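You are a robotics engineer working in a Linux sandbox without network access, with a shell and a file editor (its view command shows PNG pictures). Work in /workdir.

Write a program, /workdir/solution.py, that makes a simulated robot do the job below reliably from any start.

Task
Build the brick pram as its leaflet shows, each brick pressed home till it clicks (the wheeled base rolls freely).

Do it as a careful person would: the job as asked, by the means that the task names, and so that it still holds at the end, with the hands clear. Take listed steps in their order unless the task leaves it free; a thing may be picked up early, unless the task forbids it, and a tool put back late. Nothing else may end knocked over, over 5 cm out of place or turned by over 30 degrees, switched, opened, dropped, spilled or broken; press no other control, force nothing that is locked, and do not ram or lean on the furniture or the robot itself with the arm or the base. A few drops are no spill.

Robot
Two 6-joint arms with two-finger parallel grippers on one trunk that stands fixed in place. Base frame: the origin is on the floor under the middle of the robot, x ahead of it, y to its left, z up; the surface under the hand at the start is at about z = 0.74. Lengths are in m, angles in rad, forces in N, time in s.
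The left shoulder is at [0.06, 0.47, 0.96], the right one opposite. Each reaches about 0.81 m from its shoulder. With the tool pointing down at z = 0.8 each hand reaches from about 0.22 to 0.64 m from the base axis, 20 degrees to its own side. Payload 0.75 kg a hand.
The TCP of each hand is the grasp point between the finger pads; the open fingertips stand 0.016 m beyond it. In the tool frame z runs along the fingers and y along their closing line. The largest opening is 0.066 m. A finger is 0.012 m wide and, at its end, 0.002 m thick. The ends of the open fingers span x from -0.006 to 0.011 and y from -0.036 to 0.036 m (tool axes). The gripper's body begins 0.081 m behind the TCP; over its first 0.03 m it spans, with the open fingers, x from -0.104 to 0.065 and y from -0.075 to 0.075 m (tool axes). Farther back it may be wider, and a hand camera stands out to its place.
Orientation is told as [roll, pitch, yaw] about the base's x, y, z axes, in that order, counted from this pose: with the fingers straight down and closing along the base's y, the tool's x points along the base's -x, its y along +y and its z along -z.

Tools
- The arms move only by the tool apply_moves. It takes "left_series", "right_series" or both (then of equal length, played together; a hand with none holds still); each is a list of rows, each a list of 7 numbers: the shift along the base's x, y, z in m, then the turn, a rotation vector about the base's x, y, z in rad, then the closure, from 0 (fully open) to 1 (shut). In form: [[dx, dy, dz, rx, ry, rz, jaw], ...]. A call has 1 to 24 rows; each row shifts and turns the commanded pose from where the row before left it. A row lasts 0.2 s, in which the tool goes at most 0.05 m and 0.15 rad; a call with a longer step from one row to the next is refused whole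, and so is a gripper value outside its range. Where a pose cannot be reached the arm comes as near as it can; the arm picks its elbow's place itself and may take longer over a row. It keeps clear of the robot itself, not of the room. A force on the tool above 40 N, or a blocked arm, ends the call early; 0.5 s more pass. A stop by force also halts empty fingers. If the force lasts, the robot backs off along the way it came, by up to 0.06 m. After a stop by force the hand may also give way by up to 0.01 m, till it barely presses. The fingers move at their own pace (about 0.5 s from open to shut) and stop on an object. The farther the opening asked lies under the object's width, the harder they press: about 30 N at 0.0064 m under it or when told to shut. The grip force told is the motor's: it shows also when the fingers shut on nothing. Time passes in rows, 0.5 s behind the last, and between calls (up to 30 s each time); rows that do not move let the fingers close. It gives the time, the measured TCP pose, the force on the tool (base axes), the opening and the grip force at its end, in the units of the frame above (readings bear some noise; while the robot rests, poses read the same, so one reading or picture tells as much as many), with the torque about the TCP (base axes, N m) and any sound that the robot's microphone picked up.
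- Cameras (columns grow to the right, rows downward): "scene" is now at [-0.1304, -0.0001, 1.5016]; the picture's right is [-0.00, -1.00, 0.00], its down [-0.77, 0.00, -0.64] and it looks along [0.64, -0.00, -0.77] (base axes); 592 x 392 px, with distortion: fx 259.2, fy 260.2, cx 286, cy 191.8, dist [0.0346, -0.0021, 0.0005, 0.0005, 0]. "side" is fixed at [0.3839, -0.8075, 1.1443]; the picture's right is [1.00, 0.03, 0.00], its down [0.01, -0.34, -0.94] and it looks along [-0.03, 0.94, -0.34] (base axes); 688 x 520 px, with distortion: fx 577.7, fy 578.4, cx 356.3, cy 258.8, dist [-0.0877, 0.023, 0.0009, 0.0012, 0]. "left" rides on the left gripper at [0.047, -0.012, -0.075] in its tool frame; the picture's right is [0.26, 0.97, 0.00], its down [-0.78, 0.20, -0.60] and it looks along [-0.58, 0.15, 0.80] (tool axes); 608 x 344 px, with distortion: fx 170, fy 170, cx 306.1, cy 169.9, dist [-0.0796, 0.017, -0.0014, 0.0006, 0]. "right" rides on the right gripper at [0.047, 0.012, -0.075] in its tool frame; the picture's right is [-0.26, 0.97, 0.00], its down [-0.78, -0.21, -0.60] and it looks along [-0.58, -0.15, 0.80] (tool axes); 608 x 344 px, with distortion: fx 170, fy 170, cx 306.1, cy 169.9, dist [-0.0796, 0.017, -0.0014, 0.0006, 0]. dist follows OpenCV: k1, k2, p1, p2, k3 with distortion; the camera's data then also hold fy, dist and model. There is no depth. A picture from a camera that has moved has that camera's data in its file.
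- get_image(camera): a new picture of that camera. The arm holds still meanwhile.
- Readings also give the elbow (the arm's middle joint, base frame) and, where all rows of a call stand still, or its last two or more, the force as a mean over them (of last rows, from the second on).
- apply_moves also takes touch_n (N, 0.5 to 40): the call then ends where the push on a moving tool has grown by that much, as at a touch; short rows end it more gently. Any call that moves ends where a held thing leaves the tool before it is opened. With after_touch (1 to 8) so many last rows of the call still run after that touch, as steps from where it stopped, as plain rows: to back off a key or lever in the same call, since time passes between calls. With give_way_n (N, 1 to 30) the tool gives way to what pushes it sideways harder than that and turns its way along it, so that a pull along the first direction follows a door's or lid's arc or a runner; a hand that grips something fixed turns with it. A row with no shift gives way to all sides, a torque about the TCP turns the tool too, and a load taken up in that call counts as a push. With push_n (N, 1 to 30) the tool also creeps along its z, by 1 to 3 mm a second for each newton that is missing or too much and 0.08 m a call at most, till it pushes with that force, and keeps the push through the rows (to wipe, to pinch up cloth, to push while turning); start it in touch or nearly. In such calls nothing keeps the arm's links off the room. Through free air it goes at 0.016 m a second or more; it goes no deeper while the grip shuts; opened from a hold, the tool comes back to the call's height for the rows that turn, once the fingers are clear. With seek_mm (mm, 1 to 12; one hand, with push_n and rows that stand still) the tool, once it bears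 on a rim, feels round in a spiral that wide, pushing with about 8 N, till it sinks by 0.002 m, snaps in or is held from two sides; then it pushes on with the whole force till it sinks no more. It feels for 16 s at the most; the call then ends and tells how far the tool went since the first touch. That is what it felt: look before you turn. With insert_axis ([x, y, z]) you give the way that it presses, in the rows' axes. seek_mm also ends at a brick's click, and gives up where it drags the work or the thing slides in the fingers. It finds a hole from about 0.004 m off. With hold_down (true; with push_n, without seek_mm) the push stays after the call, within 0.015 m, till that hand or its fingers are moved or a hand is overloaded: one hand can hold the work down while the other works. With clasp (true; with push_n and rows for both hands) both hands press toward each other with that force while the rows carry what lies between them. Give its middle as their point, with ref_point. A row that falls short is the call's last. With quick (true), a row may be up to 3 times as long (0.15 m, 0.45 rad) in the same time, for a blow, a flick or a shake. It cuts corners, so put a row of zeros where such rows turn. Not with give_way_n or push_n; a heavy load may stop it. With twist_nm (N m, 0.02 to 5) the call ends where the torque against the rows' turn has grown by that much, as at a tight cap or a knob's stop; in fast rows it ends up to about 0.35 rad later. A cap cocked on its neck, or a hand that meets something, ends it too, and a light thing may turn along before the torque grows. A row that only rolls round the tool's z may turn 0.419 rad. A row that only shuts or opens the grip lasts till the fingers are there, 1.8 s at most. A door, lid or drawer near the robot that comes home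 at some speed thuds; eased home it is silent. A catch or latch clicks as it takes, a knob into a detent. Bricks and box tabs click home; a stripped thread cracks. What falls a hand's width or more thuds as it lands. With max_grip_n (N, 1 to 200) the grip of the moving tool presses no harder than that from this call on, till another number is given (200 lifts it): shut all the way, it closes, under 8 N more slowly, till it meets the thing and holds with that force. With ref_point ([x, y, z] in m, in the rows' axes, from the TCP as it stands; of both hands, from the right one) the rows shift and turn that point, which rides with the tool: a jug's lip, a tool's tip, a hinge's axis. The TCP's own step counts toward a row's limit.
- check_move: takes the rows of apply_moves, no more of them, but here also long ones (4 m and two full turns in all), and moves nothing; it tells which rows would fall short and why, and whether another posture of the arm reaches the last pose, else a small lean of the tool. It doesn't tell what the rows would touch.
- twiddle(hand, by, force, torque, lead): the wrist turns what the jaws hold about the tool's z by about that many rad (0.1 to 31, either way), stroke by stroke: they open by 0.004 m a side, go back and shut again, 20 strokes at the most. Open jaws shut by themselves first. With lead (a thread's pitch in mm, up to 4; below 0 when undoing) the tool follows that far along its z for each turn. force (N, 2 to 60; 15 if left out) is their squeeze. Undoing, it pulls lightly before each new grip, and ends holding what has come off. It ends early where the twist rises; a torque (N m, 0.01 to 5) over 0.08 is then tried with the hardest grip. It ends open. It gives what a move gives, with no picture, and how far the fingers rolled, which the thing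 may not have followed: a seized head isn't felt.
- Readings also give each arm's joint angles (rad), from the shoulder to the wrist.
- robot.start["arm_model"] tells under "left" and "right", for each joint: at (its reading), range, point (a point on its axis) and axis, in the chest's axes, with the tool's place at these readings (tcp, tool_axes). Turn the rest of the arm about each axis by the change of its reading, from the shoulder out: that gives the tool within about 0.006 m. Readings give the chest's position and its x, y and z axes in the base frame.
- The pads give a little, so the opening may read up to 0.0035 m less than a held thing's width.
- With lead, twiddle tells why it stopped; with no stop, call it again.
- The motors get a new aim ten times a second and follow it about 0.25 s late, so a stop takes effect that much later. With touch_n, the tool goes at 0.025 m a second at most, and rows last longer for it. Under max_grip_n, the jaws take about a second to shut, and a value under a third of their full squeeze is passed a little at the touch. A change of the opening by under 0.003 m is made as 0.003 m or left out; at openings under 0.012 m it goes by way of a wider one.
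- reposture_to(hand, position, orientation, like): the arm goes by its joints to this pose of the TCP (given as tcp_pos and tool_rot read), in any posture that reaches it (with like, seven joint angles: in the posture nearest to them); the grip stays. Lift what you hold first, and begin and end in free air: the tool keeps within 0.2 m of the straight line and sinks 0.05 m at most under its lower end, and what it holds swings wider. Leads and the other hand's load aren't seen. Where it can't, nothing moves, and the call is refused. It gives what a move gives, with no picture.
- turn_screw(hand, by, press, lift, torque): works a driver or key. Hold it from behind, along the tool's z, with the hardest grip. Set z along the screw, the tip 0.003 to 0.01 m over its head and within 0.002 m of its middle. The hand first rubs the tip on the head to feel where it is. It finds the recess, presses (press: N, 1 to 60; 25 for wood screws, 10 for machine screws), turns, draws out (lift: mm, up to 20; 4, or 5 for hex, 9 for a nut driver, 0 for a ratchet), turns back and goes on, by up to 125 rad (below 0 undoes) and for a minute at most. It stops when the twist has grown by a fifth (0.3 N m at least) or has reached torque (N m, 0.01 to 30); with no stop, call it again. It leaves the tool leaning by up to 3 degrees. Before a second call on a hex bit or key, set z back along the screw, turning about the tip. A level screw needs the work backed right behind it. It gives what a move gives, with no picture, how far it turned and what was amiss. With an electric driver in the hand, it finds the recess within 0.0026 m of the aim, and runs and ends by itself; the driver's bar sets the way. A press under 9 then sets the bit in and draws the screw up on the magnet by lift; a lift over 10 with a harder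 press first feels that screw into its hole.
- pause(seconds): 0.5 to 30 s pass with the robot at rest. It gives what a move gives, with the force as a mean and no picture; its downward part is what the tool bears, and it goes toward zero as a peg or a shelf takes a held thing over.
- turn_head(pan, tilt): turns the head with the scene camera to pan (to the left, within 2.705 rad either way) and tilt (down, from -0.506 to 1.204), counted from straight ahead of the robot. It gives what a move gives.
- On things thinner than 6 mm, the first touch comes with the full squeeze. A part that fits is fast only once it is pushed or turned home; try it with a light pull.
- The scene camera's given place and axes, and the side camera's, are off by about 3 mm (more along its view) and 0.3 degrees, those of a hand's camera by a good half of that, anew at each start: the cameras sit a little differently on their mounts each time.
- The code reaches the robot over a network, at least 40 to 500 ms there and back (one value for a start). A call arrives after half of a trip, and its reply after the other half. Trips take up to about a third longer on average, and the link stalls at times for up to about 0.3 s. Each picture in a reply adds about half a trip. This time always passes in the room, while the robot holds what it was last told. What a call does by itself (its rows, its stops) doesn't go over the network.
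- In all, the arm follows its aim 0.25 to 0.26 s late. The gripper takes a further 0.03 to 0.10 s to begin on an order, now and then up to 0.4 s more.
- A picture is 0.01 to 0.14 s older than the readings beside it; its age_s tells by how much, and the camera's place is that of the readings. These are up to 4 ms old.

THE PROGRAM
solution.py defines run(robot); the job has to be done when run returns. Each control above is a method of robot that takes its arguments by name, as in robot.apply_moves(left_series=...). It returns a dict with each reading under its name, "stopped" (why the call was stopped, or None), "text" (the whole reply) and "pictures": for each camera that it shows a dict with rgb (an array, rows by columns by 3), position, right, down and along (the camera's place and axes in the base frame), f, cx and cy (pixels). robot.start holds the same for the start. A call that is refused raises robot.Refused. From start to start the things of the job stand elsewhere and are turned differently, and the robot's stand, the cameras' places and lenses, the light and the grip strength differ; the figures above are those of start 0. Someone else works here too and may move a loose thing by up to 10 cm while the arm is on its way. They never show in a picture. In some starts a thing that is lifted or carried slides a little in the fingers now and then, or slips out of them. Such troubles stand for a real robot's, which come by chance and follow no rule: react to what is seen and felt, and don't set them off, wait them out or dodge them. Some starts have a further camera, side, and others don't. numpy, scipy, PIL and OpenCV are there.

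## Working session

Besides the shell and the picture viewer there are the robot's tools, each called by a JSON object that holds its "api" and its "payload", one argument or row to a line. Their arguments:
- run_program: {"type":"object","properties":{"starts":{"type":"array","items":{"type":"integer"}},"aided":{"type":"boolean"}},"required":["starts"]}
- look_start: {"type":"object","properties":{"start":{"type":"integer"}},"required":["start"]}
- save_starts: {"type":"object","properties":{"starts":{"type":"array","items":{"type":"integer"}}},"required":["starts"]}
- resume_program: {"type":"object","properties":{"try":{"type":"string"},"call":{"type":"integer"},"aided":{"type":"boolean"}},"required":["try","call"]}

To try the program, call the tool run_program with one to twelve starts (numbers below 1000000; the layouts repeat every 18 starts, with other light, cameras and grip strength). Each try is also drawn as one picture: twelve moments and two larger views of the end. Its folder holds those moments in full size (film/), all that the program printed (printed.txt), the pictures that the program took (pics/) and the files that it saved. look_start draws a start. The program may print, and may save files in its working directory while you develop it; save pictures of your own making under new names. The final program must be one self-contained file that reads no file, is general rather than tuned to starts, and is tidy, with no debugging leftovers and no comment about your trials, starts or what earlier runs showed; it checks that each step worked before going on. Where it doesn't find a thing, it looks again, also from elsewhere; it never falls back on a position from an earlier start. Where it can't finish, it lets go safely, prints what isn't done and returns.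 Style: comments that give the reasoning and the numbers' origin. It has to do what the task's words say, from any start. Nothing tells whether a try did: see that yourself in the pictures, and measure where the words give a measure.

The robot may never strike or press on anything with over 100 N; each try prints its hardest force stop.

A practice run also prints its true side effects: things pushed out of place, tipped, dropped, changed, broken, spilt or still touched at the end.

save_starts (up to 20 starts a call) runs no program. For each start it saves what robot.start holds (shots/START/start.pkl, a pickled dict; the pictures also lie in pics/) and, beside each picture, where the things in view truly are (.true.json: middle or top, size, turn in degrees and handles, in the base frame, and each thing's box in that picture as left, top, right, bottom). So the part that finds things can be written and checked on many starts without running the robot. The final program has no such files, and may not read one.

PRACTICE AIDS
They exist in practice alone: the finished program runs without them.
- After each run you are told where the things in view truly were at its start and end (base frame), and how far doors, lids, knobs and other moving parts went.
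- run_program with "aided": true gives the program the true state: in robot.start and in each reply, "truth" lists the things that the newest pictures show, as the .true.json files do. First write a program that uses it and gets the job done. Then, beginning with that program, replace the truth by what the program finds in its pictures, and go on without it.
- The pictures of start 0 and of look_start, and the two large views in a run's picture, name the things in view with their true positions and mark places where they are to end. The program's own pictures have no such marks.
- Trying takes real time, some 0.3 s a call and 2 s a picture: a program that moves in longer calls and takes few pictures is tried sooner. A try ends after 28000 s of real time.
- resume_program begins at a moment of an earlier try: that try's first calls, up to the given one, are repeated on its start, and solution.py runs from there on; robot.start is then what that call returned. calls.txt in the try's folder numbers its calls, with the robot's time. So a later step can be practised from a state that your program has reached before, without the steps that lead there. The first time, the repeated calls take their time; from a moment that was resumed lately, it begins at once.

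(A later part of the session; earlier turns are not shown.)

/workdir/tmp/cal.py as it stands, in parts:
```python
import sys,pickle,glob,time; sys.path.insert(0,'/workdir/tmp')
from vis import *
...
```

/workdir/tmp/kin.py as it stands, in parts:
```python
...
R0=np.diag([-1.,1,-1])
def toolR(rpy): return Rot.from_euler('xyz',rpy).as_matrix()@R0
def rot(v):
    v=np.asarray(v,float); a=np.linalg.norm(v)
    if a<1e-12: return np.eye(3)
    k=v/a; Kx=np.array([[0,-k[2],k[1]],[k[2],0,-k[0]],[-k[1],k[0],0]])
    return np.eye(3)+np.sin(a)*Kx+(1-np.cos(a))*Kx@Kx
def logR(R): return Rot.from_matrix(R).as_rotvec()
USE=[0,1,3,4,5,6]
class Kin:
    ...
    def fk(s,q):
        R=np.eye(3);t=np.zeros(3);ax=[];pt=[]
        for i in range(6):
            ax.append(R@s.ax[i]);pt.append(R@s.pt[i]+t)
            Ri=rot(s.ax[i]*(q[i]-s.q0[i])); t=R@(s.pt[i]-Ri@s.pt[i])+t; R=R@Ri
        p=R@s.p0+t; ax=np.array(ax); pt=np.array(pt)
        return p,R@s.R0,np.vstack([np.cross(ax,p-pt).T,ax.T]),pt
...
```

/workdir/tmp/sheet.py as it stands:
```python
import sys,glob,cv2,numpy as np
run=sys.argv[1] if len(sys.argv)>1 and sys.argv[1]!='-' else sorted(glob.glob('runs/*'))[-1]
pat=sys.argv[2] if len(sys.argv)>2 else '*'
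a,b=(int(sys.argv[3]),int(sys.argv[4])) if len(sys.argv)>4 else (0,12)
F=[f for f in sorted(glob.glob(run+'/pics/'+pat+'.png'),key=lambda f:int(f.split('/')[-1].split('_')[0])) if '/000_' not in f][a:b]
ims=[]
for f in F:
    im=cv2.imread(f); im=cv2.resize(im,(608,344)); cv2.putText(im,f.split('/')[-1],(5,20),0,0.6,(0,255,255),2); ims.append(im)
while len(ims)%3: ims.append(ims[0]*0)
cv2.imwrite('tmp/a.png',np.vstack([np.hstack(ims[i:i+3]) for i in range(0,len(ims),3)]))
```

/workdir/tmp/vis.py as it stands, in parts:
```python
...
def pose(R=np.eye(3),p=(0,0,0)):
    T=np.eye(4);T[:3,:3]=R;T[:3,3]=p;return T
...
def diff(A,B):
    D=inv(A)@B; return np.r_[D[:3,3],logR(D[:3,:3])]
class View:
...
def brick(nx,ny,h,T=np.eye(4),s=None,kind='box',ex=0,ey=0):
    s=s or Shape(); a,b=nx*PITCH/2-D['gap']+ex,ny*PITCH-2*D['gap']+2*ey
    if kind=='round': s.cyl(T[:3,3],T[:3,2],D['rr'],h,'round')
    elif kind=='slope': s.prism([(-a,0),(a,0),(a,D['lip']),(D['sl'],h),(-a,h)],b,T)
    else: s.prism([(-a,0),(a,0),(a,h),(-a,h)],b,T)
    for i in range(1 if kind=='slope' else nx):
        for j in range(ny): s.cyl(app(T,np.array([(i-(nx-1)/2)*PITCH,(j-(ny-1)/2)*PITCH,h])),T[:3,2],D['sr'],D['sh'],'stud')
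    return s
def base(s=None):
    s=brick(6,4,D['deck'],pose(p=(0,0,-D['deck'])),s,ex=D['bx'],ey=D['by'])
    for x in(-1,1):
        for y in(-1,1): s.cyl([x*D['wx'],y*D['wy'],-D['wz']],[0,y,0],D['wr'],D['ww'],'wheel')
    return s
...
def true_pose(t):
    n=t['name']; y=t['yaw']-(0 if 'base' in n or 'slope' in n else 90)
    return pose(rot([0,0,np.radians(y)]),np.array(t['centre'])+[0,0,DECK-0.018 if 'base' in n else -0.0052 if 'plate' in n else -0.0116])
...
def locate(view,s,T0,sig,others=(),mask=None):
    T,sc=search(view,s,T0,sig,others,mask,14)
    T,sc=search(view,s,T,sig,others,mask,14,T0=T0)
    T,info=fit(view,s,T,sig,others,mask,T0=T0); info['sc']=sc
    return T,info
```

```bash
cd /workdir; cat $(ls -d runs/* | tail -1)/printed.txt
```

```text
zero       77.6   60.4   62.1    1.5   35.7   74.3  397.5   63.8  833.3 |   39.9   24.2   78.7    2.9   44.3   42.7  398.9 -159.8  838.0 | 6.0
zero       78.3   60.4   62.4    0.6   33.3   73.4  397.6   63.4  833.2 |   39.2   24.2   80.4    3.6   44.8   41.7  398.5 -160.4  837.6 | 8.6
zero       78.2   61.6   60.5    0.6   34.0   73.3  397.8   63.2  833.1 |   39.0   25.1   82.2    3.6   42.0   41.5  398.4 -160.6  836.7 | 11.2
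zero       78.5   62.3   59.5    0.6   34.3   73.5  397.8   63.0  833.0 |   38.0   25.8   82.9    5.2   42.1   39.6  398.3 -161.0  836.2 | 13.7
zero1      78.6   62.7   59.1    0.6   34.3   73.7  397.8   62.9  832.9 |   38.4   26.7   82.0    3.5   43.4   40.9  398.3 -161.1  836.0 | 14.8
zero1      78.6   62.9   59.2    0.6   34.1   73.7  397.8   62.9  832.8 |   38.4   26.7   82.9    3.5   42.6   40.9  398.2 -161.2  835.8 | 16.0
zero1      78.7   63.3   58.7    0.6   34.1   73.8  397.8   62.8  832.7 |   38.7   27.0   83.1    3.5   42.1   41.2  398.1 -161.1  835.6 | 17.2
zero1      78.7   63.4   58.8    0.6   33.9   73.8  397.8   62.8  832.6 |   38.4   27.3   83.3    4.3   42.3   40.5  398.0 -161.2  835.4 | 18.3
tiny       78.7   63.6   58.9    0.6   33.7   73.8  397.8   62.8  832.5 |   38.3   27.5   83.8    4.3   41.6   40.3  398.0 -161.3  835.2 | 19.4
tiny       78.9   63.5   59.5    0.6   33.2   73.9  397.7   62.8  832.4 |   38.9   28.0   83.2    2.6   43.0   41.8  397.9 -161.4  835.1 | 20.5
tiny       78.9   63.6   59.6    0.6   33.0   73.9  397.7   62.8  832.3 |   38.2   28.0   84.0    2.6   42.2   41.2  398.0 -161.7  834.9 | 21.6
tiny       79.0   64.0   59.1    0.6   33.0   74.1  397.7   62.7  832.2 |   38.2   27.8   84.8    2.6   41.7   41.2  397.9 -161.8  834.8 | 22.7
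tiny       79.0   64.2   59.2    0.6   32.8   74.1  397.7   62.7  832.1 |   38.2   28.1   85.0    2.6   41.2   41.2  397.9 -161.8  834.6 | 23.9
tiny       79.0   64.3   59.3    0.6   32.5   74.1  397.7   62.7  832.0 |   37.5   28.9   83.9    4.1   42.9   39.6  397.9 -161.9  834.5 | 25.1
tiny       78.7   64.4   59.5    0.6   32.3   73.8  397.8   62.8  831.9 |   37.6   28.9   84.4    4.1   42.5   39.8  397.8 -161.9  834.4 | 26.1
tiny       78.7   64.5   59.6    0.6   32.0   73.8  397.8   62.8  831.8 |   37.5   29.2   85.0    4.1   41.5   39.6  397.8 -162.0  834.1 | 27.4
0.1        78.3   65.4   58.3    2.2   33.7   72.8  397.7   62.8  831.7 |   37.5   29.4   85.1    4.1   41.3   39.6  397.8 -162.0  834.0 | 28.4
0.1        78.4   65.8   57.9    2.2   33.7   72.9  397.7   62.7  831.6 |   37.5   29.3   85.9    4.1   40.5   39.6  397.7 -162.1  833.8 | 29.6
0.1        78.4   66.0   58.0    2.2   33.5   72.9  397.7   62.7  831.5 |   38.1   29.9   85.4    2.4   41.8   41.1  397.6 -162.2  833.7 | 30.7
0.1        78.4   66.1   58.1    2.2   33.3   72.9  397.7   62.7  831.4 |   38.2   29.9   85.8    2.4   41.4   41.2  397.5 -162.2  833.6 | 31.7
0.1        78.4   66.1   58.1    2.2   33.3   72.9  397.7   62.7  831.4 |   38.5   29.6   86.7    2.4   40.8   41.5  397.3 -162.2  833.5 | 32.8
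0.1        79.0   67.0   56.4    1.5   34.9   73.8  397.6   62.5  831.4 |   37.9   30.6   85.2    4.0   42.7   40.1  397.3 -162.2  833.4 | 34.0
0.1        79.2   66.9   56.9    1.5   34.4   73.9  397.5   62.5  831.3 |   37.9   30.4   86.0    4.0   42.1   40.1  397.2 -162.3  833.3 | 35.1
0.1        79.2   67.1   57.0    1.5   34.2   73.9  397.5   62.5  831.2 |   37.9   30.6   86.1    4.0   41.9   40.1  397.2 -162.3  833.2 | 36.2
0.1hold    79.0   67.3   56.5    1.5   34.4   73.8  397.6   62.5  831.2 |   37.9   30.5   87.0    4.0   41.1   40.1  397.1 -162.4  833.0 | 38.1
0.1hold    78.8   67.2   56.6    2.2   33.6   73.3  397.7   62.4  831.2 |   37.6   30.5   87.0    4.0   41.1   39.8  397.2 -162.5  833.0 | 40.1
0.1hold    78.7   67.9   55.7    2.2   33.8   73.3  397.8   62.3  831.1 |   37.6   30.9   86.3    4.0   41.4   39.8  397.3 -162.4  833.0 | 42.0
0.1hold    79.0   68.2   55.8    1.5   34.2   73.7  397.7   62.4  830.9 |   37.5   31.3   86.0    4.0   41.3   39.7  397.4 -162.4  832.9 | 44.0
0.1hold    78.9   67.6   58.8    1.5   31.8   73.7  397.5   62.7  830.4 |   37.3   31.3   86.4    4.0   40.9   39.5  397.4 -162.5  832.8 | 45.9
0.1hold    79.1   67.2   60.6    1.5   30.4   73.8  397.3   62.8  830.1 |   37.3   31.7   85.7    4.0   41.2   39.5  397.5 -162.4  832.8 | 47.8
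0.1hold    79.2   68.3   59.2    1.0   32.8   75.1  397.2   63.0  829.9 |   37.2   32.1   84.5    4.0   42.0   39.4  397.7 -162.3  832.9 | 49.8
0.1hold    78.6   68.9   58.5    2.4   31.5   74.1  397.5   62.7  829.8 |   37.2   31.9   85.3    4.0   41.4   39.4  397.6 -162.4  832.8 | 51.7
leftonly   78.6   68.9   58.5    2.4   31.5   74.1  397.5   62.7  829.8 |   37.0   31.9   85.7    4.0   41.0   39.2  397.6 -162.5  832.7 | 52.8
leftonly   78.6   68.9   58.5    2.4   31.5   74.1  397.5   62.7  829.8 |   37.3   32.3   85.0    3.1   42.0   40.0  397.6 -162.5  832.7 | 53.9
leftonly   78.5   69.1   58.0    2.3   31.7   73.9  397.6   62.7  829.8 |   37.3   32.3   85.0    3.1   42.0   40.0  397.6 -162.5  832.7 | 55.1
leftonly   78.6   69.6   57.6    2.4   31.7   74.1  397.6   62.6  829.7 |   37.3   32.3   85.0    3.1   42.0   40.0  397.6 -162.5  832.7 | 56.2
leftonly   78.6   69.6   57.6    2.4   31.7   74.1  397.6   62.6  829.7 |   37.5   32.5   84.7    3.1   42.1   40.1  397.6 -162.4  832.7 | 57.3
leftonly   78.6   69.7   57.7    2.4   31.5   74.1  397.6   62.6  829.6 |   37.5   32.6   84.8    3.1   41.8   40.1  397.6 -162.4  832.6 | 58.4
leftonly   78.6   69.7   57.7    2.4   31.5   74.1  397.6   62.6  829.6 |   37.3   32.8   84.4    3.1   42.0   40.0  397.7 -162.4  832.6 | 59.5
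leftonly   78.6   69.7   57.7    2.4   31.5   75.0  397.6   62.6  829.6 |   37.5   33.0   84.0    3.1   42.2   40.1  397.7 -162.3  832.6 | 60.8
touch      79.1   71.0   55.6    1.0   33.8   76.0  397.6   62.6  829.5 |   37.5   33.0   84.0    3.1   42.2   40.1  397.7 -162.3  832.6 | 61.9
touch      78.9   71.2   55.2    1.0   34.0   75.8  397.7   62.6  829.5 |   37.5   33.0   84.0    3.1   42.2   40.1  397.7 -162.3  832.6 | 63.0
touch      78.9   71.4   55.2    1.0   33.8   75.8  397.7   62.6  829.4 |   37.5   33.0   84.0    3.1   42.2   40.1  397.7 -162.3  832.6 | 64.1
touch      78.9   71.4   55.2    1.0   33.8   75.8  397.7   62.6  829.4 |   37.5   33.2   84.1    3.1   41.9   40.1  397.7 -162.3  832.5 | 65.2
touch      78.9   71.5   55.3    1.0   33.6   75.8  397.7   62.6  829.3 |   36.9   34.1   82.6    4.7   44.0   38.8  397.7 -162.3  832.5 | 66.4
touch      78.9   71.5   55.3    1.0   33.6   75.8  397.7   62.6  829.3 |   37.1   33.8   83.0    4.7   43.9   38.9  397.6 -162.3  832.5 | 67.5
touch      79.0   71.0   56.3    1.0   33.1   75.9  397.6   62.7  829.3 |   36.9   33.7   83.3    4.7   43.7   38.7  397.6 -162.4  832.5 | 68.7
touch      78.8   71.2   55.9    1.0   33.3   75.7  397.7   62.7  829.3 |   36.9   33.8   83.4    4.7   43.5   38.7  397.6 -162.4  832.4 | 69.7
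quick      79.1   70.5   58.0    1.0   31.9   76.0  397.4   62.8  829.1 |   36.9   33.6   84.2    4.7   42.9   38.7  397.5 -162.5  832.3 | 70.9
quick      79.3   70.4   58.5    1.0   31.5   76.2  397.3   62.8  829.0 |   36.9   33.8   84.3    4.7   42.6   38.7  397.5 -162.5  832.2 | 72.0
quick      79.3   70.0   59.6    1.0   30.8   76.2  397.2   62.9  828.9 |   36.7   33.6   84.6    4.7   42.5   38.6  397.5 -162.6  832.2 | 73.2
quick      79.3   70.2   59.7    1.0   30.6   76.2  397.2   62.9  828.8 |   36.7   33.8   84.7    4.7   42.2   38.6  397.5 -162.6  832.1 | 74.3
quick      79.3   70.2   59.7    1.0   30.6   76.2  397.2   62.9  828.8 |   36.6   33.6   85.1    4.7   42.1   38.4  397.5 -162.7  832.1 | 75.4
quick      79.2   70.4   59.2    1.0   30.8   76.0  397.3   62.9  828.8 |   36.7   33.5   85.5    4.7   41.7   38.5  397.4 -162.7  832.0 | 76.5
quick      79.2   70.4   59.2    1.0   30.8   76.0  397.3   62.9  828.8 |   36.7   33.5   85.5    4.7   41.7   38.5  397.4 -162.7  832.0 | 77.6
quick      79.2   70.5   59.3    1.0   30.5   76.0  397.3   62.9  828.7 |   36.4   32.7   87.8    4.7   40.2   38.2  397.2 -163.1  831.8 | 78.8
long       79.2   70.7   59.4    1.0   30.3   76.0  397.3   62.9  828.6 |   36.4   32.9   87.9    4.7   40.0   38.2  397.2 -163.1  831.7 | 81.8
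long       79.2   70.7   59.4    1.0   30.3   76.0  397.3   62.9  828.6 |   36.8   33.6   86.9    3.0   41.5   39.5  397.2 -163.2  831.6 | 84.7
long       78.8   71.1   59.2    1.0   30.0   75.6  397.5   63.0  828.4 |   36.8   33.6   86.9    3.0   41.5   39.5  397.2 -163.2  831.6 | 87.5
long       78.2   72.2   57.5    2.6   31.9   74.5  397.5   63.0  828.3 |   36.1   34.5   85.9    4.5   43.2   38.0  397.2 -163.3  831.5 | 90.5
long       78.2   72.4   57.6    2.6   31.7   74.5  397.5   63.0  828.2 |   36.1   34.5   85.9    4.5   43.2   38.0  397.2 -163.3  831.5 | 93.4
long       78.5   73.4   56.1    1.3   33.7   75.3  397.5   63.1  828.1 |   36.1   34.6   85.9    4.5   43.0   38.0  397.2 -163.3  831.4 | 96.4
long       78.5   73.4   56.1    1.3   33.7   75.3  397.5   63.1  828.1 |   36.1   34.6   85.9    4.5   43.0   38.0  397.2 -163.3  831.4 | 99.3
long       78.5   73.5   56.2    1.3   33.5   75.3  397.5   63.1  828.0 |   36.1   34.8   86.0    4.5   42.7   38.0  397.2 -163.3  831.3 | 102.2
z          78.5   73.5   56.2    1.3   33.5   75.3  397.5   63.1  828.0 |   36.1   34.8   86.0    4.5   42.7   38.0  397.2 -163.3  831.3 | 103.3
z          78.5   73.7   56.3    1.3   33.3   75.3  397.5   63.1  827.9 |   36.1   34.6   85.9    4.5   43.0   38.0  397.2 -163.3  831.4 | 104.5
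z          78.5   73.7   56.3    1.3   33.3   75.3  397.5   63.1  827.9 |   36.9   34.2   86.3    3.0   41.6   39.5  397.3 -163.1  831.5 | 105.6
z          78.5   73.7   56.3    1.3   33.3   75.3  397.5   63.1  827.9 |   36.2   33.8   86.9    4.7   40.0   38.1  397.4 -163.0  831.5 | 106.7
z          78.5   73.7   56.3    1.3   33.3   75.3  397.5   63.1  827.9 |   36.2   33.8   86.9    4.7   40.0   38.1  397.4 -163.0  831.5 | 107.8
z          78.5   73.7   56.3    1.3   33.3   75.3  397.5   63.1  827.9 |   36.2   34.1   86.2    4.7   40.5   38.1  397.5 -162.9  831.6 | 108.9
z          78.7   73.7   55.5    1.3   34.0   75.4  397.5   63.0  828.1 |   36.2   34.1   86.2    4.7   40.5   38.1  397.5 -162.9  831.6 | 109.9
z          78.7   73.3   56.6    1.3   33.3   75.4  397.4   63.1  828.0 |   36.2   34.2   86.2    4.7   40.3   38.1  397.5 -162.9  831.5 | 111.1
zero       78.4   72.5   59.6    1.3   31.1   75.1  397.3   63.5  827.6 |   36.4   34.0   86.6    4.7   40.1   38.2  397.4 -162.9  831.5 | 113.6
zero       78.2   73.7   58.5    1.5   33.9   74.8  397.1   63.8  827.3 |   36.4   34.2   86.7    4.7   39.9   38.2  397.4 -162.9  831.4 | 116.1
zero       78.2   73.3   59.5    1.5   33.2   74.8  397.0   63.9  827.2 |   36.6   34.4   86.3    4.7   40.0   38.4  397.4 -162.8  831.4 | 118.7
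zero       78.1   73.0   60.1    1.5   33.0   74.7  397.0   64.0  827.2 |   37.3   34.9   85.3    3.0   41.8   40.0  397.3 -162.8  831.4 | 121.1
```

```bash
cd /workdir; cat > solution.py <<'E'
import sys,pickle,time; sys.path.insert(0,'/workdir/tmp')
from kin import *
np.set_printoptions(precision=1,suppress=True,linewidth=200)
def run(robot):
    st=robot.start; H=('left','right'); k={h:Kin(st,h) for h in H}
    log=[]; cmd={}
    for h,p in (('left',[0.40,0.06,0.88]),('right',[0.40,-0.16,0.88])):
        r=robot.reposture_to(hand=h,position=p,orientation=[0,0,0]); cmd[h]=np.array(p)
    def call(tag,d,n=1,**kw):
        rows=[list(np.array(d)*1e-3)+[0]*4]*n
        r=robot.apply_moves(left_series=rows,right_series=rows,**kw)
        for h in H: cmd[h]=cmd[h]+np.array(d)*1e-3*n
        log.append((tag,{h:cmd[h].copy() for h in H},r))
    call('pre',[0,0,-2],10)
    for s,n,m in ((0.1,10,12),(0.25,4,12),(0.5,2,12),(1,1,12),(2,1,10),(0.3,1,16),(0.1,24,6)):
        for i in range(m): call('%g x%d'%(s,n),[0,0,-s],n)
        call('up',[0,0,2],20); call('pre',[0,0,-(40-s*n*m)/10],10)
    pickle.dump((st,log),open('log.pkl','wb'))
E
cat > tmp/an.py <<'E'
import sys,pickle,glob; sys.path.insert(0,'/workdir/tmp')
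from kin import *
np.set_printoptions(precision=1,suppress=True,linewidth=200)
st,log=pickle.load(open(sorted(glob.glob('runs/*'))[-1]+'/log.pkl','rb'))
from itertools import groupby
for tag,g in groupby(log,key=lambda l:l[0]):
    g=list(g)
    if tag in('up','pre'): continue
    print(tag,np.diff([l[2]['clock'] for l in g]).mean())
    for h in('left','right'):
        e=np.array([(np.array(l[2][h+'_tcp_pos'])-l[1][h])*1e3 for l in g])
        for a in range(3): print('  ',h[0],'xyz'[a],e[:,a])
E
```

```text
(no output)
```

{"api": "run_program", "payload": {
  "starts": [0]
}}

```text
start 0: the program ran to its end; ended at 211 s after 97 calls; force stops 0; side effects: none; picture: runs/013_start0/film.png
truly, at the start (base frame, m): dark grey wheeled base middle [0.416, 0.023, 0.767], turned 2.0 degrees; blue two-by-four brick middle [0.403, -0.299, 0.761], turned 98.0 degrees; white two-by-four brick middle [0.327, 0.243, 0.761], turned 92.0 degrees; blue two-by-four brick middle [0.391, 0.215, 0.761], turned 94.0 degrees; white two-by-two brick middle [0.389, 0.363, 0.761], turned 95.0 degrees; pink two-by-two building plate middle [0.394, 0.296, 0.754], turned 87.0 degrees; blue one-by-four brick middle [0.423, -0.217, 0.761], turned 138.0 degrees; blue one-by-four brick middle [0.279, -0.152, 0.761], turned 92.0 degrees; red two-by-four brick middle [0.406, -0.145, 0.761], turned 93.0 degrees; red two-by-four brick middle [0.326, 0.342, 0.761], turned 93.0 degrees; red two-by-four sloped brick middle [0.338, -0.15, 0.761], turned 3.0 degrees; yellow round brick middle [0.269, 0.369, 0.761], turned -90.0 degrees; yellow round brick middle [0.276, -0.222, 0.761], turned 115.0 degrees; yellow one-by-four brick middle [0.27, 0.192, 0.761], turned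 92.0 degrees; black one-by-four building plate middle [0.269, 0.293, 0.754], turned -90.0 degrees; toy wheel middle [0.381, 0.063, 0.763], turned to 0.0 degrees (shut 0.0, open 360.0)
truly, at the end (base frame, m): dark grey wheeled base middle [0.416, 0.023, 0.767], turned 2.0 degrees; blue two-by-four brick middle [0.403, -0.299, 0.761], turned 98.0 degrees; white two-by-four brick middle [0.327, 0.243, 0.761], turned 92.0 degrees; blue two-by-four brick middle [0.391, 0.215, 0.761], turned 94.0 degrees; white two-by-two brick middle [0.389, 0.363, 0.761], turned 95.0 degrees; pink two-by-two building plate middle [0.394, 0.296, 0.754], turned 87.0 degrees; blue one-by-four brick middle [0.423, -0.217, 0.761], turned 138.0 degrees; blue one-by-four brick middle [0.279, -0.152, 0.761], turned 92.0 degrees; red two-by-four brick middle [0.406, -0.145, 0.761], turned 93.0 degrees; red two-by-four brick middle [0.326, 0.342, 0.761], turned 93.0 degrees; red two-by-four sloped brick middle [0.338, -0.15, 0.761], turned 3.0 degrees; yellow round brick middle [0.269, 0.369, 0.761], turned -90.0 degrees; yellow round brick middle [0.276, -0.222, 0.761], turned 115.0 degrees; yellow one-by-four brick middle [0.27, 0.192, 0.761], turned 92.0 degrees; black one-by-four building plate middle [0.269, 0.293, 0.754], turned -90.0 degrees; toy wheel middle [0.381, 0.063, 0.763], turned to 0.0 degrees (shut 0.0, open 360.0)
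truly, parts that move: toy wheel turns from 0 (shut) to 360 (open) degrees: 0 at the start, 0 to 0 on the way, 0 at the end
```

```bash
cd /workdir; python3 tmp/an.py
```

```text
0.1 x10 2.927272727272727
   l x [-1.  -1.2 -1.3 -1.3 -1.2 -1.4 -1.4 -1.7 -1.5 -1.6 -1.7 -1.5]
   l y [2.1 2.  1.9 2.1 1.6 1.6 1.6 1.8 1.6 1.5 1.7 2. ]
   l z [-5.3 -5.2 -5.  -5.1 -4.9 -4.8 -4.9 -4.6 -4.8 -5.2 -5.3 -4.9]
   r x [-1.4 -1.5 -1.3 -1.6 -1.4 -1.6 -1.5 -1.6 -1.6 -1.4 -1.4 -1.4]
   r y [-0.4 -0.7 -0.8 -1.1 -0.9 -1.2 -1.5 -1.3 -1.2 -1.1 -1.1 -1.2]
   r z [-2.4 -2.6 -2.8 -2.6 -2.4 -2.3 -2.6 -3.3 -2.8 -2.8 -2.5 -2.4]
0.25 x4 1.7363636363636366
   l x [-1.4 -1.7 -1.5 -1.4 -1.6 -1.6 -1.6 -1.7 -1.5 -2.  -1.9 -1.7]
   l y [1.4 1.5 1.6 1.3 1.5 1.4 1.6 1.7 1.5 1.9 1.9 2.1]
   l z [-8.9 -8.6 -8.2 -7.9 -7.3 -6.7 -6.6 -6.  -5.3 -5.4 -4.8 -4.4]
   r x [-1.3 -0.8 -1.1 -1.3 -1.1 -1.  -1.2 -1.4 -1.5 -1.4 -1.1 -1.2]
   r y [-1.  -0.5 -0.8 -0.9 -0.6 -0.9 -1.1 -1.4 -1.1 -1.1 -0.7 -1. ]
   r z [-1.5 -1.2 -1.6 -1.1 -0.9 -0.7 -0.1  0.4 -0.5  0.1  0.4  0.2]
0.5 x2 1.327272727272728
   l x [-1.8 -1.9 -2.  -1.9 -1.7 -1.6 -1.3 -1.7 -1.8 -1.7 -1.8 -2.2]
   l y [1.7 1.9 2.  1.9 1.9 1.7 1.4 1.5 1.6 1.9 2.1 2.1]
   l z [-7.9 -8.  -7.2 -6.5 -6.2 -6.  -5.4 -4.4 -3.6 -4.2 -3.7 -4.4]
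   r x [-0.6 -0.7 -0.8 -1.  -0.9 -0.8 -0.7 -0.7 -0.8 -0.9 -1.  -1. ]
   r y [-0.4 -0.6 -0.7 -0.6 -0.8 -0.7 -0.5 -0.6 -0.4 -0.8 -0.9 -0.8]
   r z [1.4 1.4 1.1 1.1 0.7 0.6 0.7 0.3 0.6 0.5 1.1 1.5]
1 x1 1.1272727272727265
   l x [-2.2 -2.9 -2.9 -2.8 -2.6 -1.9 -1.7 -1.4 -1.5 -1.6 -1.7 -1.3]
   l y [2.3 2.9 2.9 2.8 2.5 1.6 1.4 1.6 1.6 1.6 1.5 1.1]
   l z [-8.3 -8.8 -7.9 -7.  -6.2 -5.4 -4.8 -4.  -3.2 -2.4 -2.6 -2. ]
   r x [-0.9 -1.  -0.9 -1.1 -0.8 -0.7 -0.7 -0.7 -0.5 -0.6 -0.4 -0.4]
   r y [-0.9 -0.5 -0.5 -0.7 -0.5 -0.6 -0.7 -0.6 -0.6 -0.8 -0.4 -0.4]
   r z [0.8 1.4 1.2 1.8 1.1 1.2 1.3 1.4 1.3 1.2 0.6 1. ]
2 x1 1.1222222222222216
   l x [-1.3 -0.9 -1.  -0.8 -1.  -0.8 -0.7 -1.5 -1.5 -1.5]
   l y [1.1 0.6 0.9 0.6 0.6 0.7 0.5 1.5 1.4 1.6]
   l z [-5.7 -4.1 -3.3 -2.2 -1.8 -0.8 -1.  -1.7 -0.4 -1.1]
   r x [-0.5 -0.5  0.   0.1  0.2  0.1 -0.6 -0.8 -0.3 -0.1]
   r y [-0.5 -0.5 -0.5 -0.2  0.1  0.  -0.3 -0.7 -0.2  0.2]
   r z [ 0.8  1.1  1.4  1.2  1.3  1.8  1.6 -0.1  1.3  1.2]
0.3 x1 1.1266666666666671
   l x [-1.4 -1.3 -1.5 -1.6 -1.8 -1.9 -2.5 -2.5 -2.5 -2.5 -2.5 -2.5 -2.3 -2.3 -2.3 -2. ]
   l y [2.  1.8 1.9 2.  1.8 1.9 2.3 2.3 2.3 2.4 2.4 2.4 2.2 2.2 2.3 2.2]
   l z [ -9.5  -9.4  -9.3  -9.1  -9.4  -9.2 -10.5 -10.1  -9.8  -9.6  -9.4  -9.1  -8.9  -8.7  -8.5  -8.4]
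   r x [-1.7 -2.  -1.9 -2.  -1.7 -1.9 -2.1 -2.2 -2.1 -2.1 -2.2 -2.  -2.1 -2.1 -2.2 -2.2]
   r y [-1.6 -1.8 -1.8 -1.9 -1.6 -1.7 -1.8 -1.8 -1.9 -1.9 -1.9 -1.8 -1.8 -1.8 -1.8 -1.8]
   r z [-5.1 -5.3 -5.1 -5.  -4.9 -4.7 -4.6 -4.5 -4.3 -4.3 -4.2 -4.  -3.9 -3.6 -3.4 -3.3]
0.1 x24 5.719999999999999
   l x [-2.2 -2.  -1.8 -1.4 -1.7 -1.8]
   l y [2.  2.1 1.7 1.6 1.6 1.7]
   l z [-6.  -4.4 -3.5 -3.  -2.3 -2.3]
   r x [-1.1 -1.5 -1.4 -1.  -1.4 -1.3]
   r y [-0.9 -1.1 -1.  -0.6 -1.1 -1.1]
   r z [ 0.2 -0.   0.6  0.6  0.3  0.4]
```

```bash
cd /workdir; cat > tmp/an2.py <<'E'
import sys,pickle,glob; sys.path.insert(0,'/workdir/tmp')
from kin import *
np.set_printoptions(precision=2,suppress=True,linewidth=200)
st,log=pickle.load(open('runs/011_start0/log.pkl','rb'))
print(st['arm_model']['left'])
for h in('left','right'):
    k=Kin(st,h); E=[]
    for l in log:
        if l[0]=='move' and l[1]==h:
            r=l[2]; q=np.array(r[h+'_joint angles'])[USE]; p,R=k.fk(q)[:2]
            E.append(np.r_[p-r[h+'_tcp_pos'],logR(R@toolR(r[h+'_tool_rot']).T)]*1e3)
    E=np.array(E); print(h,E.mean(0),E.std(0),np.abs(E).max(0))
print(log[3][2]['text'] if log[3][0]=='move' else log[2][2]['text'])
P=[l for l in log if l[0]=='pic'][0][2]; print({k:v for k,v in P['pictures']['left'].items() if k!='rgb'}); print(P['text'])
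print(log[3][2]['left_tool_rot'],log[2][2]['left_tool_rot'],log[1][2]['left_tool_rot'])
E
python3 tmp/an2.py
```

```text
{'at': [0.73199, 0.22427, 0.0, 1.4104, 0.00017, 1.51826, 0.73042], 'range': [[-3.05433, 3.05433], [-1.81514, 1.22173], [0.0, 0.0], [0.03491, 3.10669], [-3.05433, 3.05433], [-1.8326, 2.19911], [-3.05433, 3.05433]], 'point': [[0.06, 0.47, -0.048], [0.06, 0.47, 0.0], [0.06, 0.47, 0.0], [0.1528, 0.3866, 0.2792], [0.3013, 0.2532, 0.2665], [0.3755, 0.1865, 0.2601], [0.3746, 0.1873, 0.1553]], 'axis': [[0.0, 0.0, -1.0], [0.6684, 0.7438, 0.0], [0.0, 0.0, 0.0], [0.6684, 0.7438, 0.0], [-0.7423, 0.667, 0.0639], [0.6684, 0.7438, -0.0001], [0.0086, -0.0076, 0.9999]], 'slides': [False, False, False, False, False, False, False], 'tcp': [0.3739, 0.188, 0.0604], 'tool_axes': [[-1.0, 0.0008, 0.0078], [0.0009, 1.0, 0.0076], [-0.0078, 0.0076, -0.9999]]}
left [ 0.06  0.28 -0.06  0.18  0.13 -0.26] [0.3  0.22 0.24 1.01 0.83 1.09] [0.55 0.76 0.71 2.   1.93 2.45]
right [ 0.07  0.19 -0.05 -0.67  0.14  0.54] [0.24 0.28 0.26 0.73 1.04 1.2 ] [0.62 0.55 0.59 2.08 2.79 2.86]
clock: 5.4
left_tcp_pos: [0.4148, 0.0237, 0.8396]
left_tool_rot: [-0.014, -0.011, 0.0]
left_ft_force: [-4.6, 6.0, -0.2]
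left_moment: [-0.08, -0.09, 0.0]
left_width: 0.0659
left_gripper_force: 0.1
left_joint angles: [0.899, 0.906, 0.0, 0.864, 0.0, 1.356, 0.899]
left_elbow: [0.23, 0.257, 1.0979]
right_tcp_pos: [0.3002, -0.2998, 1.0141]
right_tool_rot: [0.033, -0.03, -0.003]
right_ft_force: [3.1, 2.2, 0.5]
right_moment: [-0.09, 0.06, 0.0]
right_width: 0.0659
right_gripper_force: 0.1
right_joint angles: [0.609, -0.227, 0.0, 1.972, 0.01, 1.354, 0.611]
right_elbow: [0.052, -0.4761, 1.2662]
left joints allow a turn about the tool's z of: [3.84, -2.094]
chest position: [0.0001, 0.0003, 0.96]
chest axes: [[1.0, 0.0, 0.0], [0.0, 1.0, 0.0], [0.0, 0.0, 1.0]]
head pan, tilt: [-0.002, 0.88]
{'position': array([0.37, 0.01, 0.92]), 'right': array([-0.26,  0.97, -0.02]), 'down': array([0.77, 0.22, 0.6 ]), 'along': array([ 0.59,  0.14, -0.8 ]), 'f': 170.0, 'cx': 306.1, 'cy': 169.9, 'fy': 170.0, 'dist': array([-0.08,  0.02, -0.  ,  0.  ,  0.  ]), 'model': 'radial', 'age_s': 0.024}
takenTraceback (most recent call last):
  File "/workdir/tmp/an2.py", line 15, in <module>
    print(log[3][2]['left_tool_rot'],log[2][2]['left_tool_rot'],log[1][2]['left_tool_rot'])
          ~~~~~~~~~^^^^^^^^^^^^^^^^^
KeyError: 'left_tool_rot'
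```

```bash
cd /workdir; cat runs/011_start0/pics/005_left.json; cat > tmp/an2.py <<'E'
import sys,pickle,glob; sys.path.insert(0,'/workdir/tmp')
from kin import *
np.set_printoptions(precision=5,suppress=True,linewidth=200)
for run in ('011_start0','011_start7'):
  st,log=pickle.load(open(f'runs/{run}/log.pkl','rb'))
  last={}; E={'left':[],'right':[]}
  for l in log:
    if l[0]=='move': last=l[2]
    else:
        h=list(l[2]['pictures'])[0]; p=l[2]['pictures'][h]
        if h=='scene': continue
        R=toolR(last[h+'_tool_rot']); t=np.array(last[h+'_tcp_pos'])
        E[h].append(np.r_[R.T@(p['position']-t),R.T@p['right'],R.T@p['along']])
  for h in E: print(h,np.mean(E[h],0),'\n   ',np.std(E[h],0))
print(p['position'],p['right'])
E
python3 tmp/an2.py
```

```text
{"position": [0.3674, 0.011, 0.9152], "right": [-0.2569, 0.9662, -0.0188], "down": [0.7679, 0.2158, 0.6031], "along": [0.5868, 0.1404, -0.7974], "f": 170.0, "cx": 306.1, "cy": 169.9, "fy": 170.0, "dist": [-0.0796, 0.017, -0.0014, 0.0006, 0], "model": "radial", "age_s": 0.024}left [ 0.04717 -0.01274 -0.07589  0.25721  0.96636  0.00064 -0.57776  0.15324  0.80168] 
    [0.00036 0.00036 0.00031 0.00195 0.00052 0.00147 0.00194 0.00165 0.00132]
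right [ 0.04682  0.01265 -0.07593 -0.25337  0.96738 -0.00085 -0.57673 -0.15036  0.80296] 
    [0.00068 0.0003  0.00034 0.00141 0.00038 0.00093 0.00119 0.00133 0.00101]
left [ 0.04726 -0.01282 -0.07601  0.25582  0.96673  0.00048 -0.57711  0.15231  0.80234] 
    [0.00041 0.00025 0.00042 0.00173 0.00045 0.00117 0.00121 0.00172 0.00091]
right [ 0.0468   0.01262 -0.07615 -0.25605  0.96663 -0.00068 -0.57684 -0.15224  0.80256] 
    [0.00085 0.00066 0.00023 0.00172 0.00044 0.00066 0.00072 0.00115 0.00069]
[-0.139  -0.0254  1.4963] [-0.3508 -0.9364  0.    ]
```

```bash
cd /workdir; cat > tmp/arm.py <<'E'
import pickle,time,itertools
from kin import *
from vis import *
np.set_printoptions(precision=1,suppress=True,linewidth=200)
LAG=np.array([[.003,-.007,-.001,.002,.005,.003],[-.003,-.046,-.010,-.002,-.003,-.003]])
SCAT=np.array([.0008,.002,.0012,.0012,.0015,.0015])
SUB=np.array(list(itertools.product((0,1),repeat=6)),bool)[1:]
def yawR(y): return rot([0,0,y])@R0
class Arm:
    def __init__(s,robot,h,log):
        s.robot=robot;s.h=h;s.k=Kin(robot.start,h);s.log=log
        s.take(robot.start); s.aim=s.q.copy(); s.jaw=0.; s.lag=LAG.copy(); s.verbose=True
    def take(s,r):
        s.r=r;h=s.h;p=np.array(r[h+'_tcp_pos']);R=toolR(r[h+'_tool_rot']);q=np.array(r[h+'_joint angles'])[USE]
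        pp,RR,J,_=s.k.fk(q); w=np.r_[[15.]*3,[1.]*3]
        s.q=q+np.linalg.solve((J.T*w**2)@J+np.eye(6),(J.T*w**2)@np.r_[p-pp,logR(R@RR.T)])
        s.p,s.R,s.J,_=s.k.fk(s.q); s.T=pose(s.R,s.p); s.F=np.array(r.get(h+'_mean force',r[h+'_ft_force'])); s.width=r[h+'_width']
    def send(s,rows,**kw):
        for i in range(0,len(rows),24):
            r=s.robot.apply_moves(**{s.h+'_series':[list(map(float,x)) for x in rows[i:i+24]]},**kw); s.take(r); s.log.append(('move',s.h,r,s.aim.copy(),s.q.copy()))
            ex=[l for l in r['text'].split('\n') if not l.startswith(('left_','right_','chest','head','clock','left joints','right joints'))]
            if ex: print('   !!',ex)
            if r['stopped']: s.aim=s.q.copy(); break
        return r
    def goq(s,q,v=0.04,hold=0,n=1,**kw):
        p,R=s.k.fk(q)[:2]; p0,Ra=s.k.fk(s.aim)[:2]; rv=logR(R@Ra.T); d=p-p0
        n=int(max(n,np.ceil(max(np.linalg.norm(d)/v,np.linalg.norm(rv)/0.14))))
        s.aim=q.copy()
        return s.send([list(d/n)+list(rv/n)+[s.jaw]]*n+[[0]*6+[s.jaw]]*hold,**kw)
    def ik(s,p,R):
        q=s.q.copy(); rv=logR(R@s.R.T)
        for t in np.linspace(0,1,6)[1:]: q=s.k.ik(s.p+t*(p-s.p),rot(rv*t)@s.R,q)
        return q
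    def step(s,dq,**kw):
        side=(dq<0).astype(int); q0=s.q.copy(); ix=range(6)
        s.goq(np.where(dq!=0,s.q+dq+s.lag[side,ix],s.aim),**kw)
        if s.r['stopped']: return
        mv=(s.q-q0)*np.sign(dq)
        k=np.where(mv>0.001,0.6,0.3)*(dq!=0)*(np.abs(dq).max()<0.1)
        s.lag[side,ix]+=k*np.clip(dq-(s.q-q0),-.006,.006)
    def go(s,p,R,**kw): s.step(s.ik(np.array(p,float),R)-s.q,**kw)
    def trim(s,p,R,tol=(.0003,.001,.008),n=8,**kw):
        w=1/np.array([tol[0],tol[0],tol[1],tol[2],tol[2],tol[2]])
        for i in range(n):
            e=np.r_[p-s.p,logR(R@s.R.T)]*w
            if e@e<1.5: break
            A=s.J*w[:,None]; best=None
            for m in SUB:
                d=np.zeros(6); d[m]=np.linalg.lstsq(A[:,m],e,rcond=None)[0]
                c=((A@d-e)**2).sum()+((A*SCAT*(1+(d[1]<0)*np.eye(6)[1]*2))[:,m]**2).sum()*0.3
                if best is None or c<best[0]: best=c,d
            s.step(best[1],n=2,**kw)
            if s.verbose: print('     trim',best[1]*1e3,'->',(s.p-p)*1e3,logR(s.R@R.T)*57.3)
            if s.r['stopped']: break
    def grip(s,c,n=4,**kw):
        s.jaw=c; return s.send([[0]*6+[c]]*n,**kw)
    def pic(s,cam=None,tag=''):
        r=s.robot.get_image(camera=cam or s.h); s.log.append(('pic',tag,r)); s.truth=r.get('truth'); return View(r['pictures'][cam or s.h])
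def thing(r,name,near):
    T=[t for t in (r['truth'] if isinstance(r,dict) else r) if t['name']==name]
    return min(T,key=lambda t:np.linalg.norm(np.array(t['centre'])[:2]-near[:2]))
def show(t): return t['centre'],t.get('yaw'),t.get('tilt')
def f6(d): return np.r_[d[:3]*1e3,d[3:]*57.3]
E
cat tmp/t1.py; cat runs/008_start0/calls.txt | sed -n 45,56p
```

```text
import sys,pickle,glob,time; sys.path.insert(0,'/workdir/tmp')
from vis import *
np.set_printoptions(precision=2,suppress=True,linewidth=200)
st,log=pickle.load(open('runs/008_start0/log.pkl','rb'))
pics=[(l[1],l[2]) for l in log if l[0]=='pic' and 'left' in l[2]['pictures']]
B=brick(2,4,BRICK); S=base(); ims=[]
for tag,r in pics[6:]:
    v=View(r['pictures']['left'])
    tb=[t for t in r['truth'] if t['name'].startswith('blue two') and abs(t['centre'][1])<0.05][0]
    ts=[t for t in r['truth'] if 'base' in t['name']][0]
    Tb=inv(v.T)@pose(rot([0,0,np.radians(tb['yaw']-90)]),np.array(tb['centre'])-[0,0,0.0116])
    Ts=inv(v.T)@pose(rot([0,0,np.radians(ts['yaw'])]),np.array(ts['centre'])+[0,0,DECK-0.018])
    mask=np.zeros((v.h,v.w),np.float32)
    cv2.fillPoly(mask,[np.array([[0,135],[283,122],[270,200],[200,344],[0,344]]),np.array([[345,138],[608,260],[608,344],[340,344],[332,170]])],1)
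    t0=time.time()
    Tb1,ib=locate(v,B,Tb,[.004]*3+[.06]*3)
    Ts1,iS=locate(v,S,Ts,[.004]*3+[.06]*3,others=[(B,Tb1)],mask=mask)
    d=diff(Ts1,Tb1); print(tag,d[:3]*1e3,d[3:]*57.3,'| brick',Tb1[:3,3]*1e3,logR(Tb1[:3,:3])*57.3,'| base',diff(Ts,Ts1)*[1e3,1e3,1e3,57.3,57.3,57.3],'%.2f'%(time.time()-t0))
    ims.append(draw(v,[(ib['uv'],(0,255,255)),(iS['uv'],(0,0,255))],(235,10,415,215)))
cv2.imwrite('tmp/a.png',np.hstack([ims[0],ims[-1]]))
45 52.3 s apply_moves
46 53.4 s apply_moves
47 54.5 s apply_moves
48 55.1 s get_image
49 55.6 s get_image
50 56.2 s get_image
51 58.0 s apply_moves
52 62.4 s apply_moves
53 64.3 s apply_moves
54 66.2 s apply_moves
55 68.1 s apply_moves
56 70.0 s apply_moves
```

```bash
cd /workdir; ls runs/008_start0/pics | grep png; python3 tmp/sheet.py runs/008_start0 '*left' 0 6
```

```text
000_left.png
000_right.png
000_scene.png
000_side.png
007_left.png
012_left.png
014_left.png
023_left.png
025_left.png
027_left.png
036_left.png
044_left.png
053_left.png
057_left.png
058_side.png
059_scene.png
075_left.png
076_side.png
```

View /workdir/tmp/a.png

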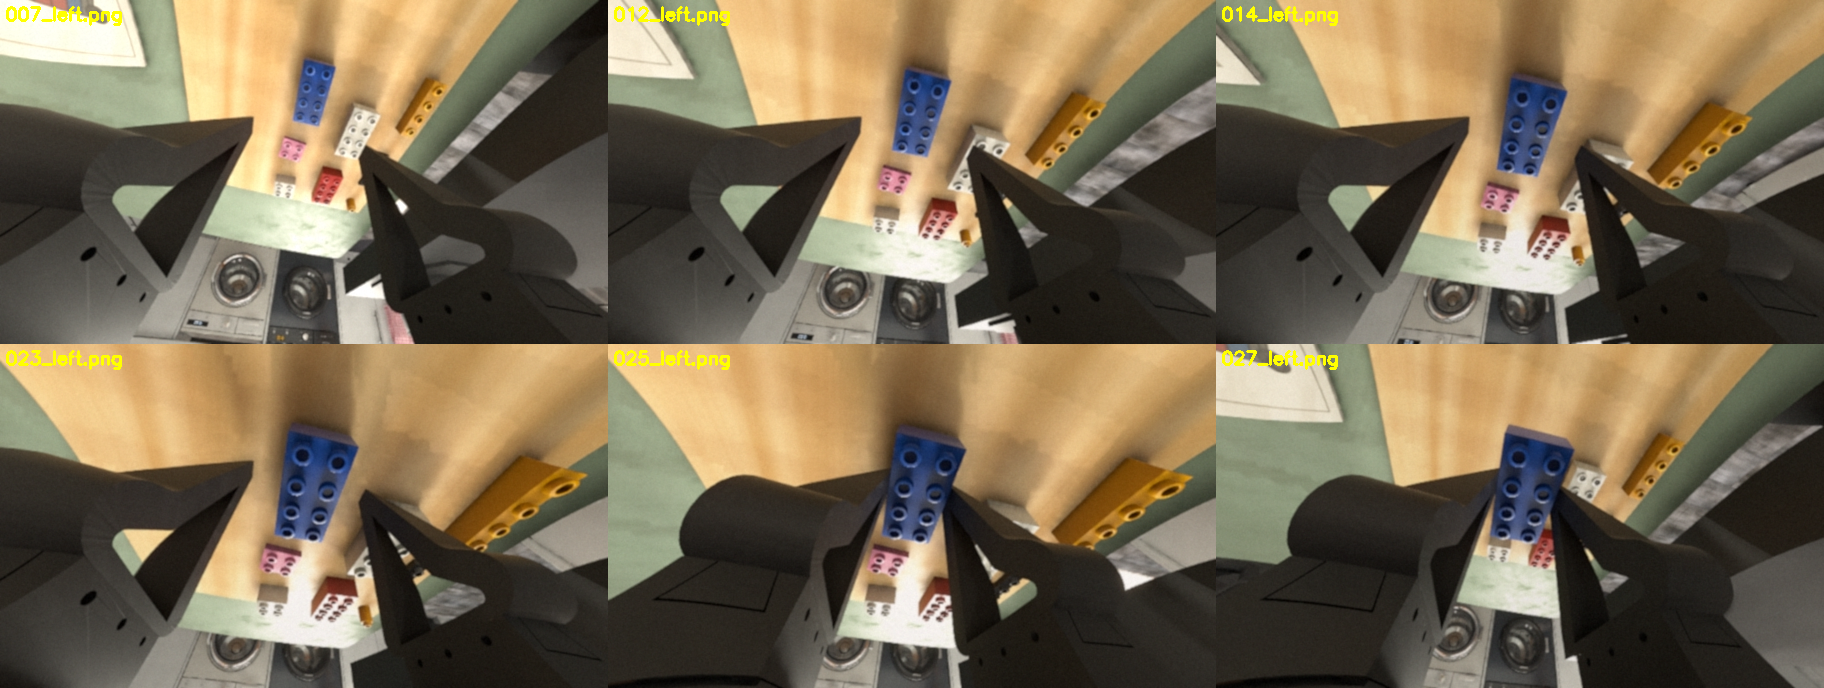

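```bash
cd /workdir; cat > solution.py <<'E'
import sys; sys.path.insert(0,'/workdir/tmp')
from arm import *
def run(robot):
    log=[]; a=Arm(robot,'left',log); a.jaw=1.
    B=brick(2,4,BRICK); S=base()
    try:
        a.send([[0,0,0.02,0,0,0,1]])
        p=a.p+[0,0,0.02]; r=robot.reposture_to(hand='left',position=list(p),orientation=a.r['left_tool_rot']); a.aim=a.k.ik(p,toolR(a.r['left_tool_rot']),a.q); a.take(r)
        st={}
        def look(tag):
            v=a.pic(tag=tag)
            mask=np.zeros((v.h,v.w),np.float32)
            cv2.fillPoly(mask,[np.array([[0,135],[283,122],[270,200],[200,344],[0,344]]),np.array([[345,138],[608,260],[608,344],[340,344],[332,170]])],1)
            tb=thing(a.truth,'blue two-by-four brick',a.p); ts=thing(a.truth,'dark grey wheeled base',a.p)
            Tb=st.get('b',inv(v.T)@true_pose(tb)); Ts=inv(v.T)@st.get('s',true_pose(ts))
            Tb,_=locate(v,B,Tb,[.004]*3+[.06]*3); Ts,_=locate(v,S,Ts,[.004]*3+[.06]*3,others=[(B,Tb)],mask=mask)
            st['b']=Tb; st['s']=v.T@Ts; st['rel']=diff(Ts,Tb); st['hb']=inv(a.T)@v.T@Tb
            print(tag,'rel',f6(st['rel']),'tcp',a.p*1e3,'F',a.F,show(tb),show(ts))
        def target(z,dx=0,dy=0): return st['s']@pose(p=(dx,dy,z))@inv(st['hb'])
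        look('a')
        for z in (0.016,0.009,0.006,0.006):
            T=target(z); a.trim(T[:3,3],T[:3,:3]); look('z%g'%z)
        T=target(0.006); p0=a.p.copy(); R=a.R.copy(); n=st['s'][:3,2]
        for i in range(4):
            a.step(np.linalg.solve(a.J,np.r_[T[:3,3]-n*0.001*(i+1)-a.p,0,0,0]),n=3,hold=2); look('down%d'%i)
        KP=np.array([250,255,250,110,110,110.])
        for i in range(8):
            dq=a.J.T@np.r_[-n*5,0,0,0]/KP
            a.goq(a.aim+dq,n=3,hold=2); look('press%d'%i)
            if a.r['stopped']: break
        a.pic('side')
    finally:
        pickle.dump((robot.start,log),open('log.pkl','wb'))
E
```

```text
(no output)
```

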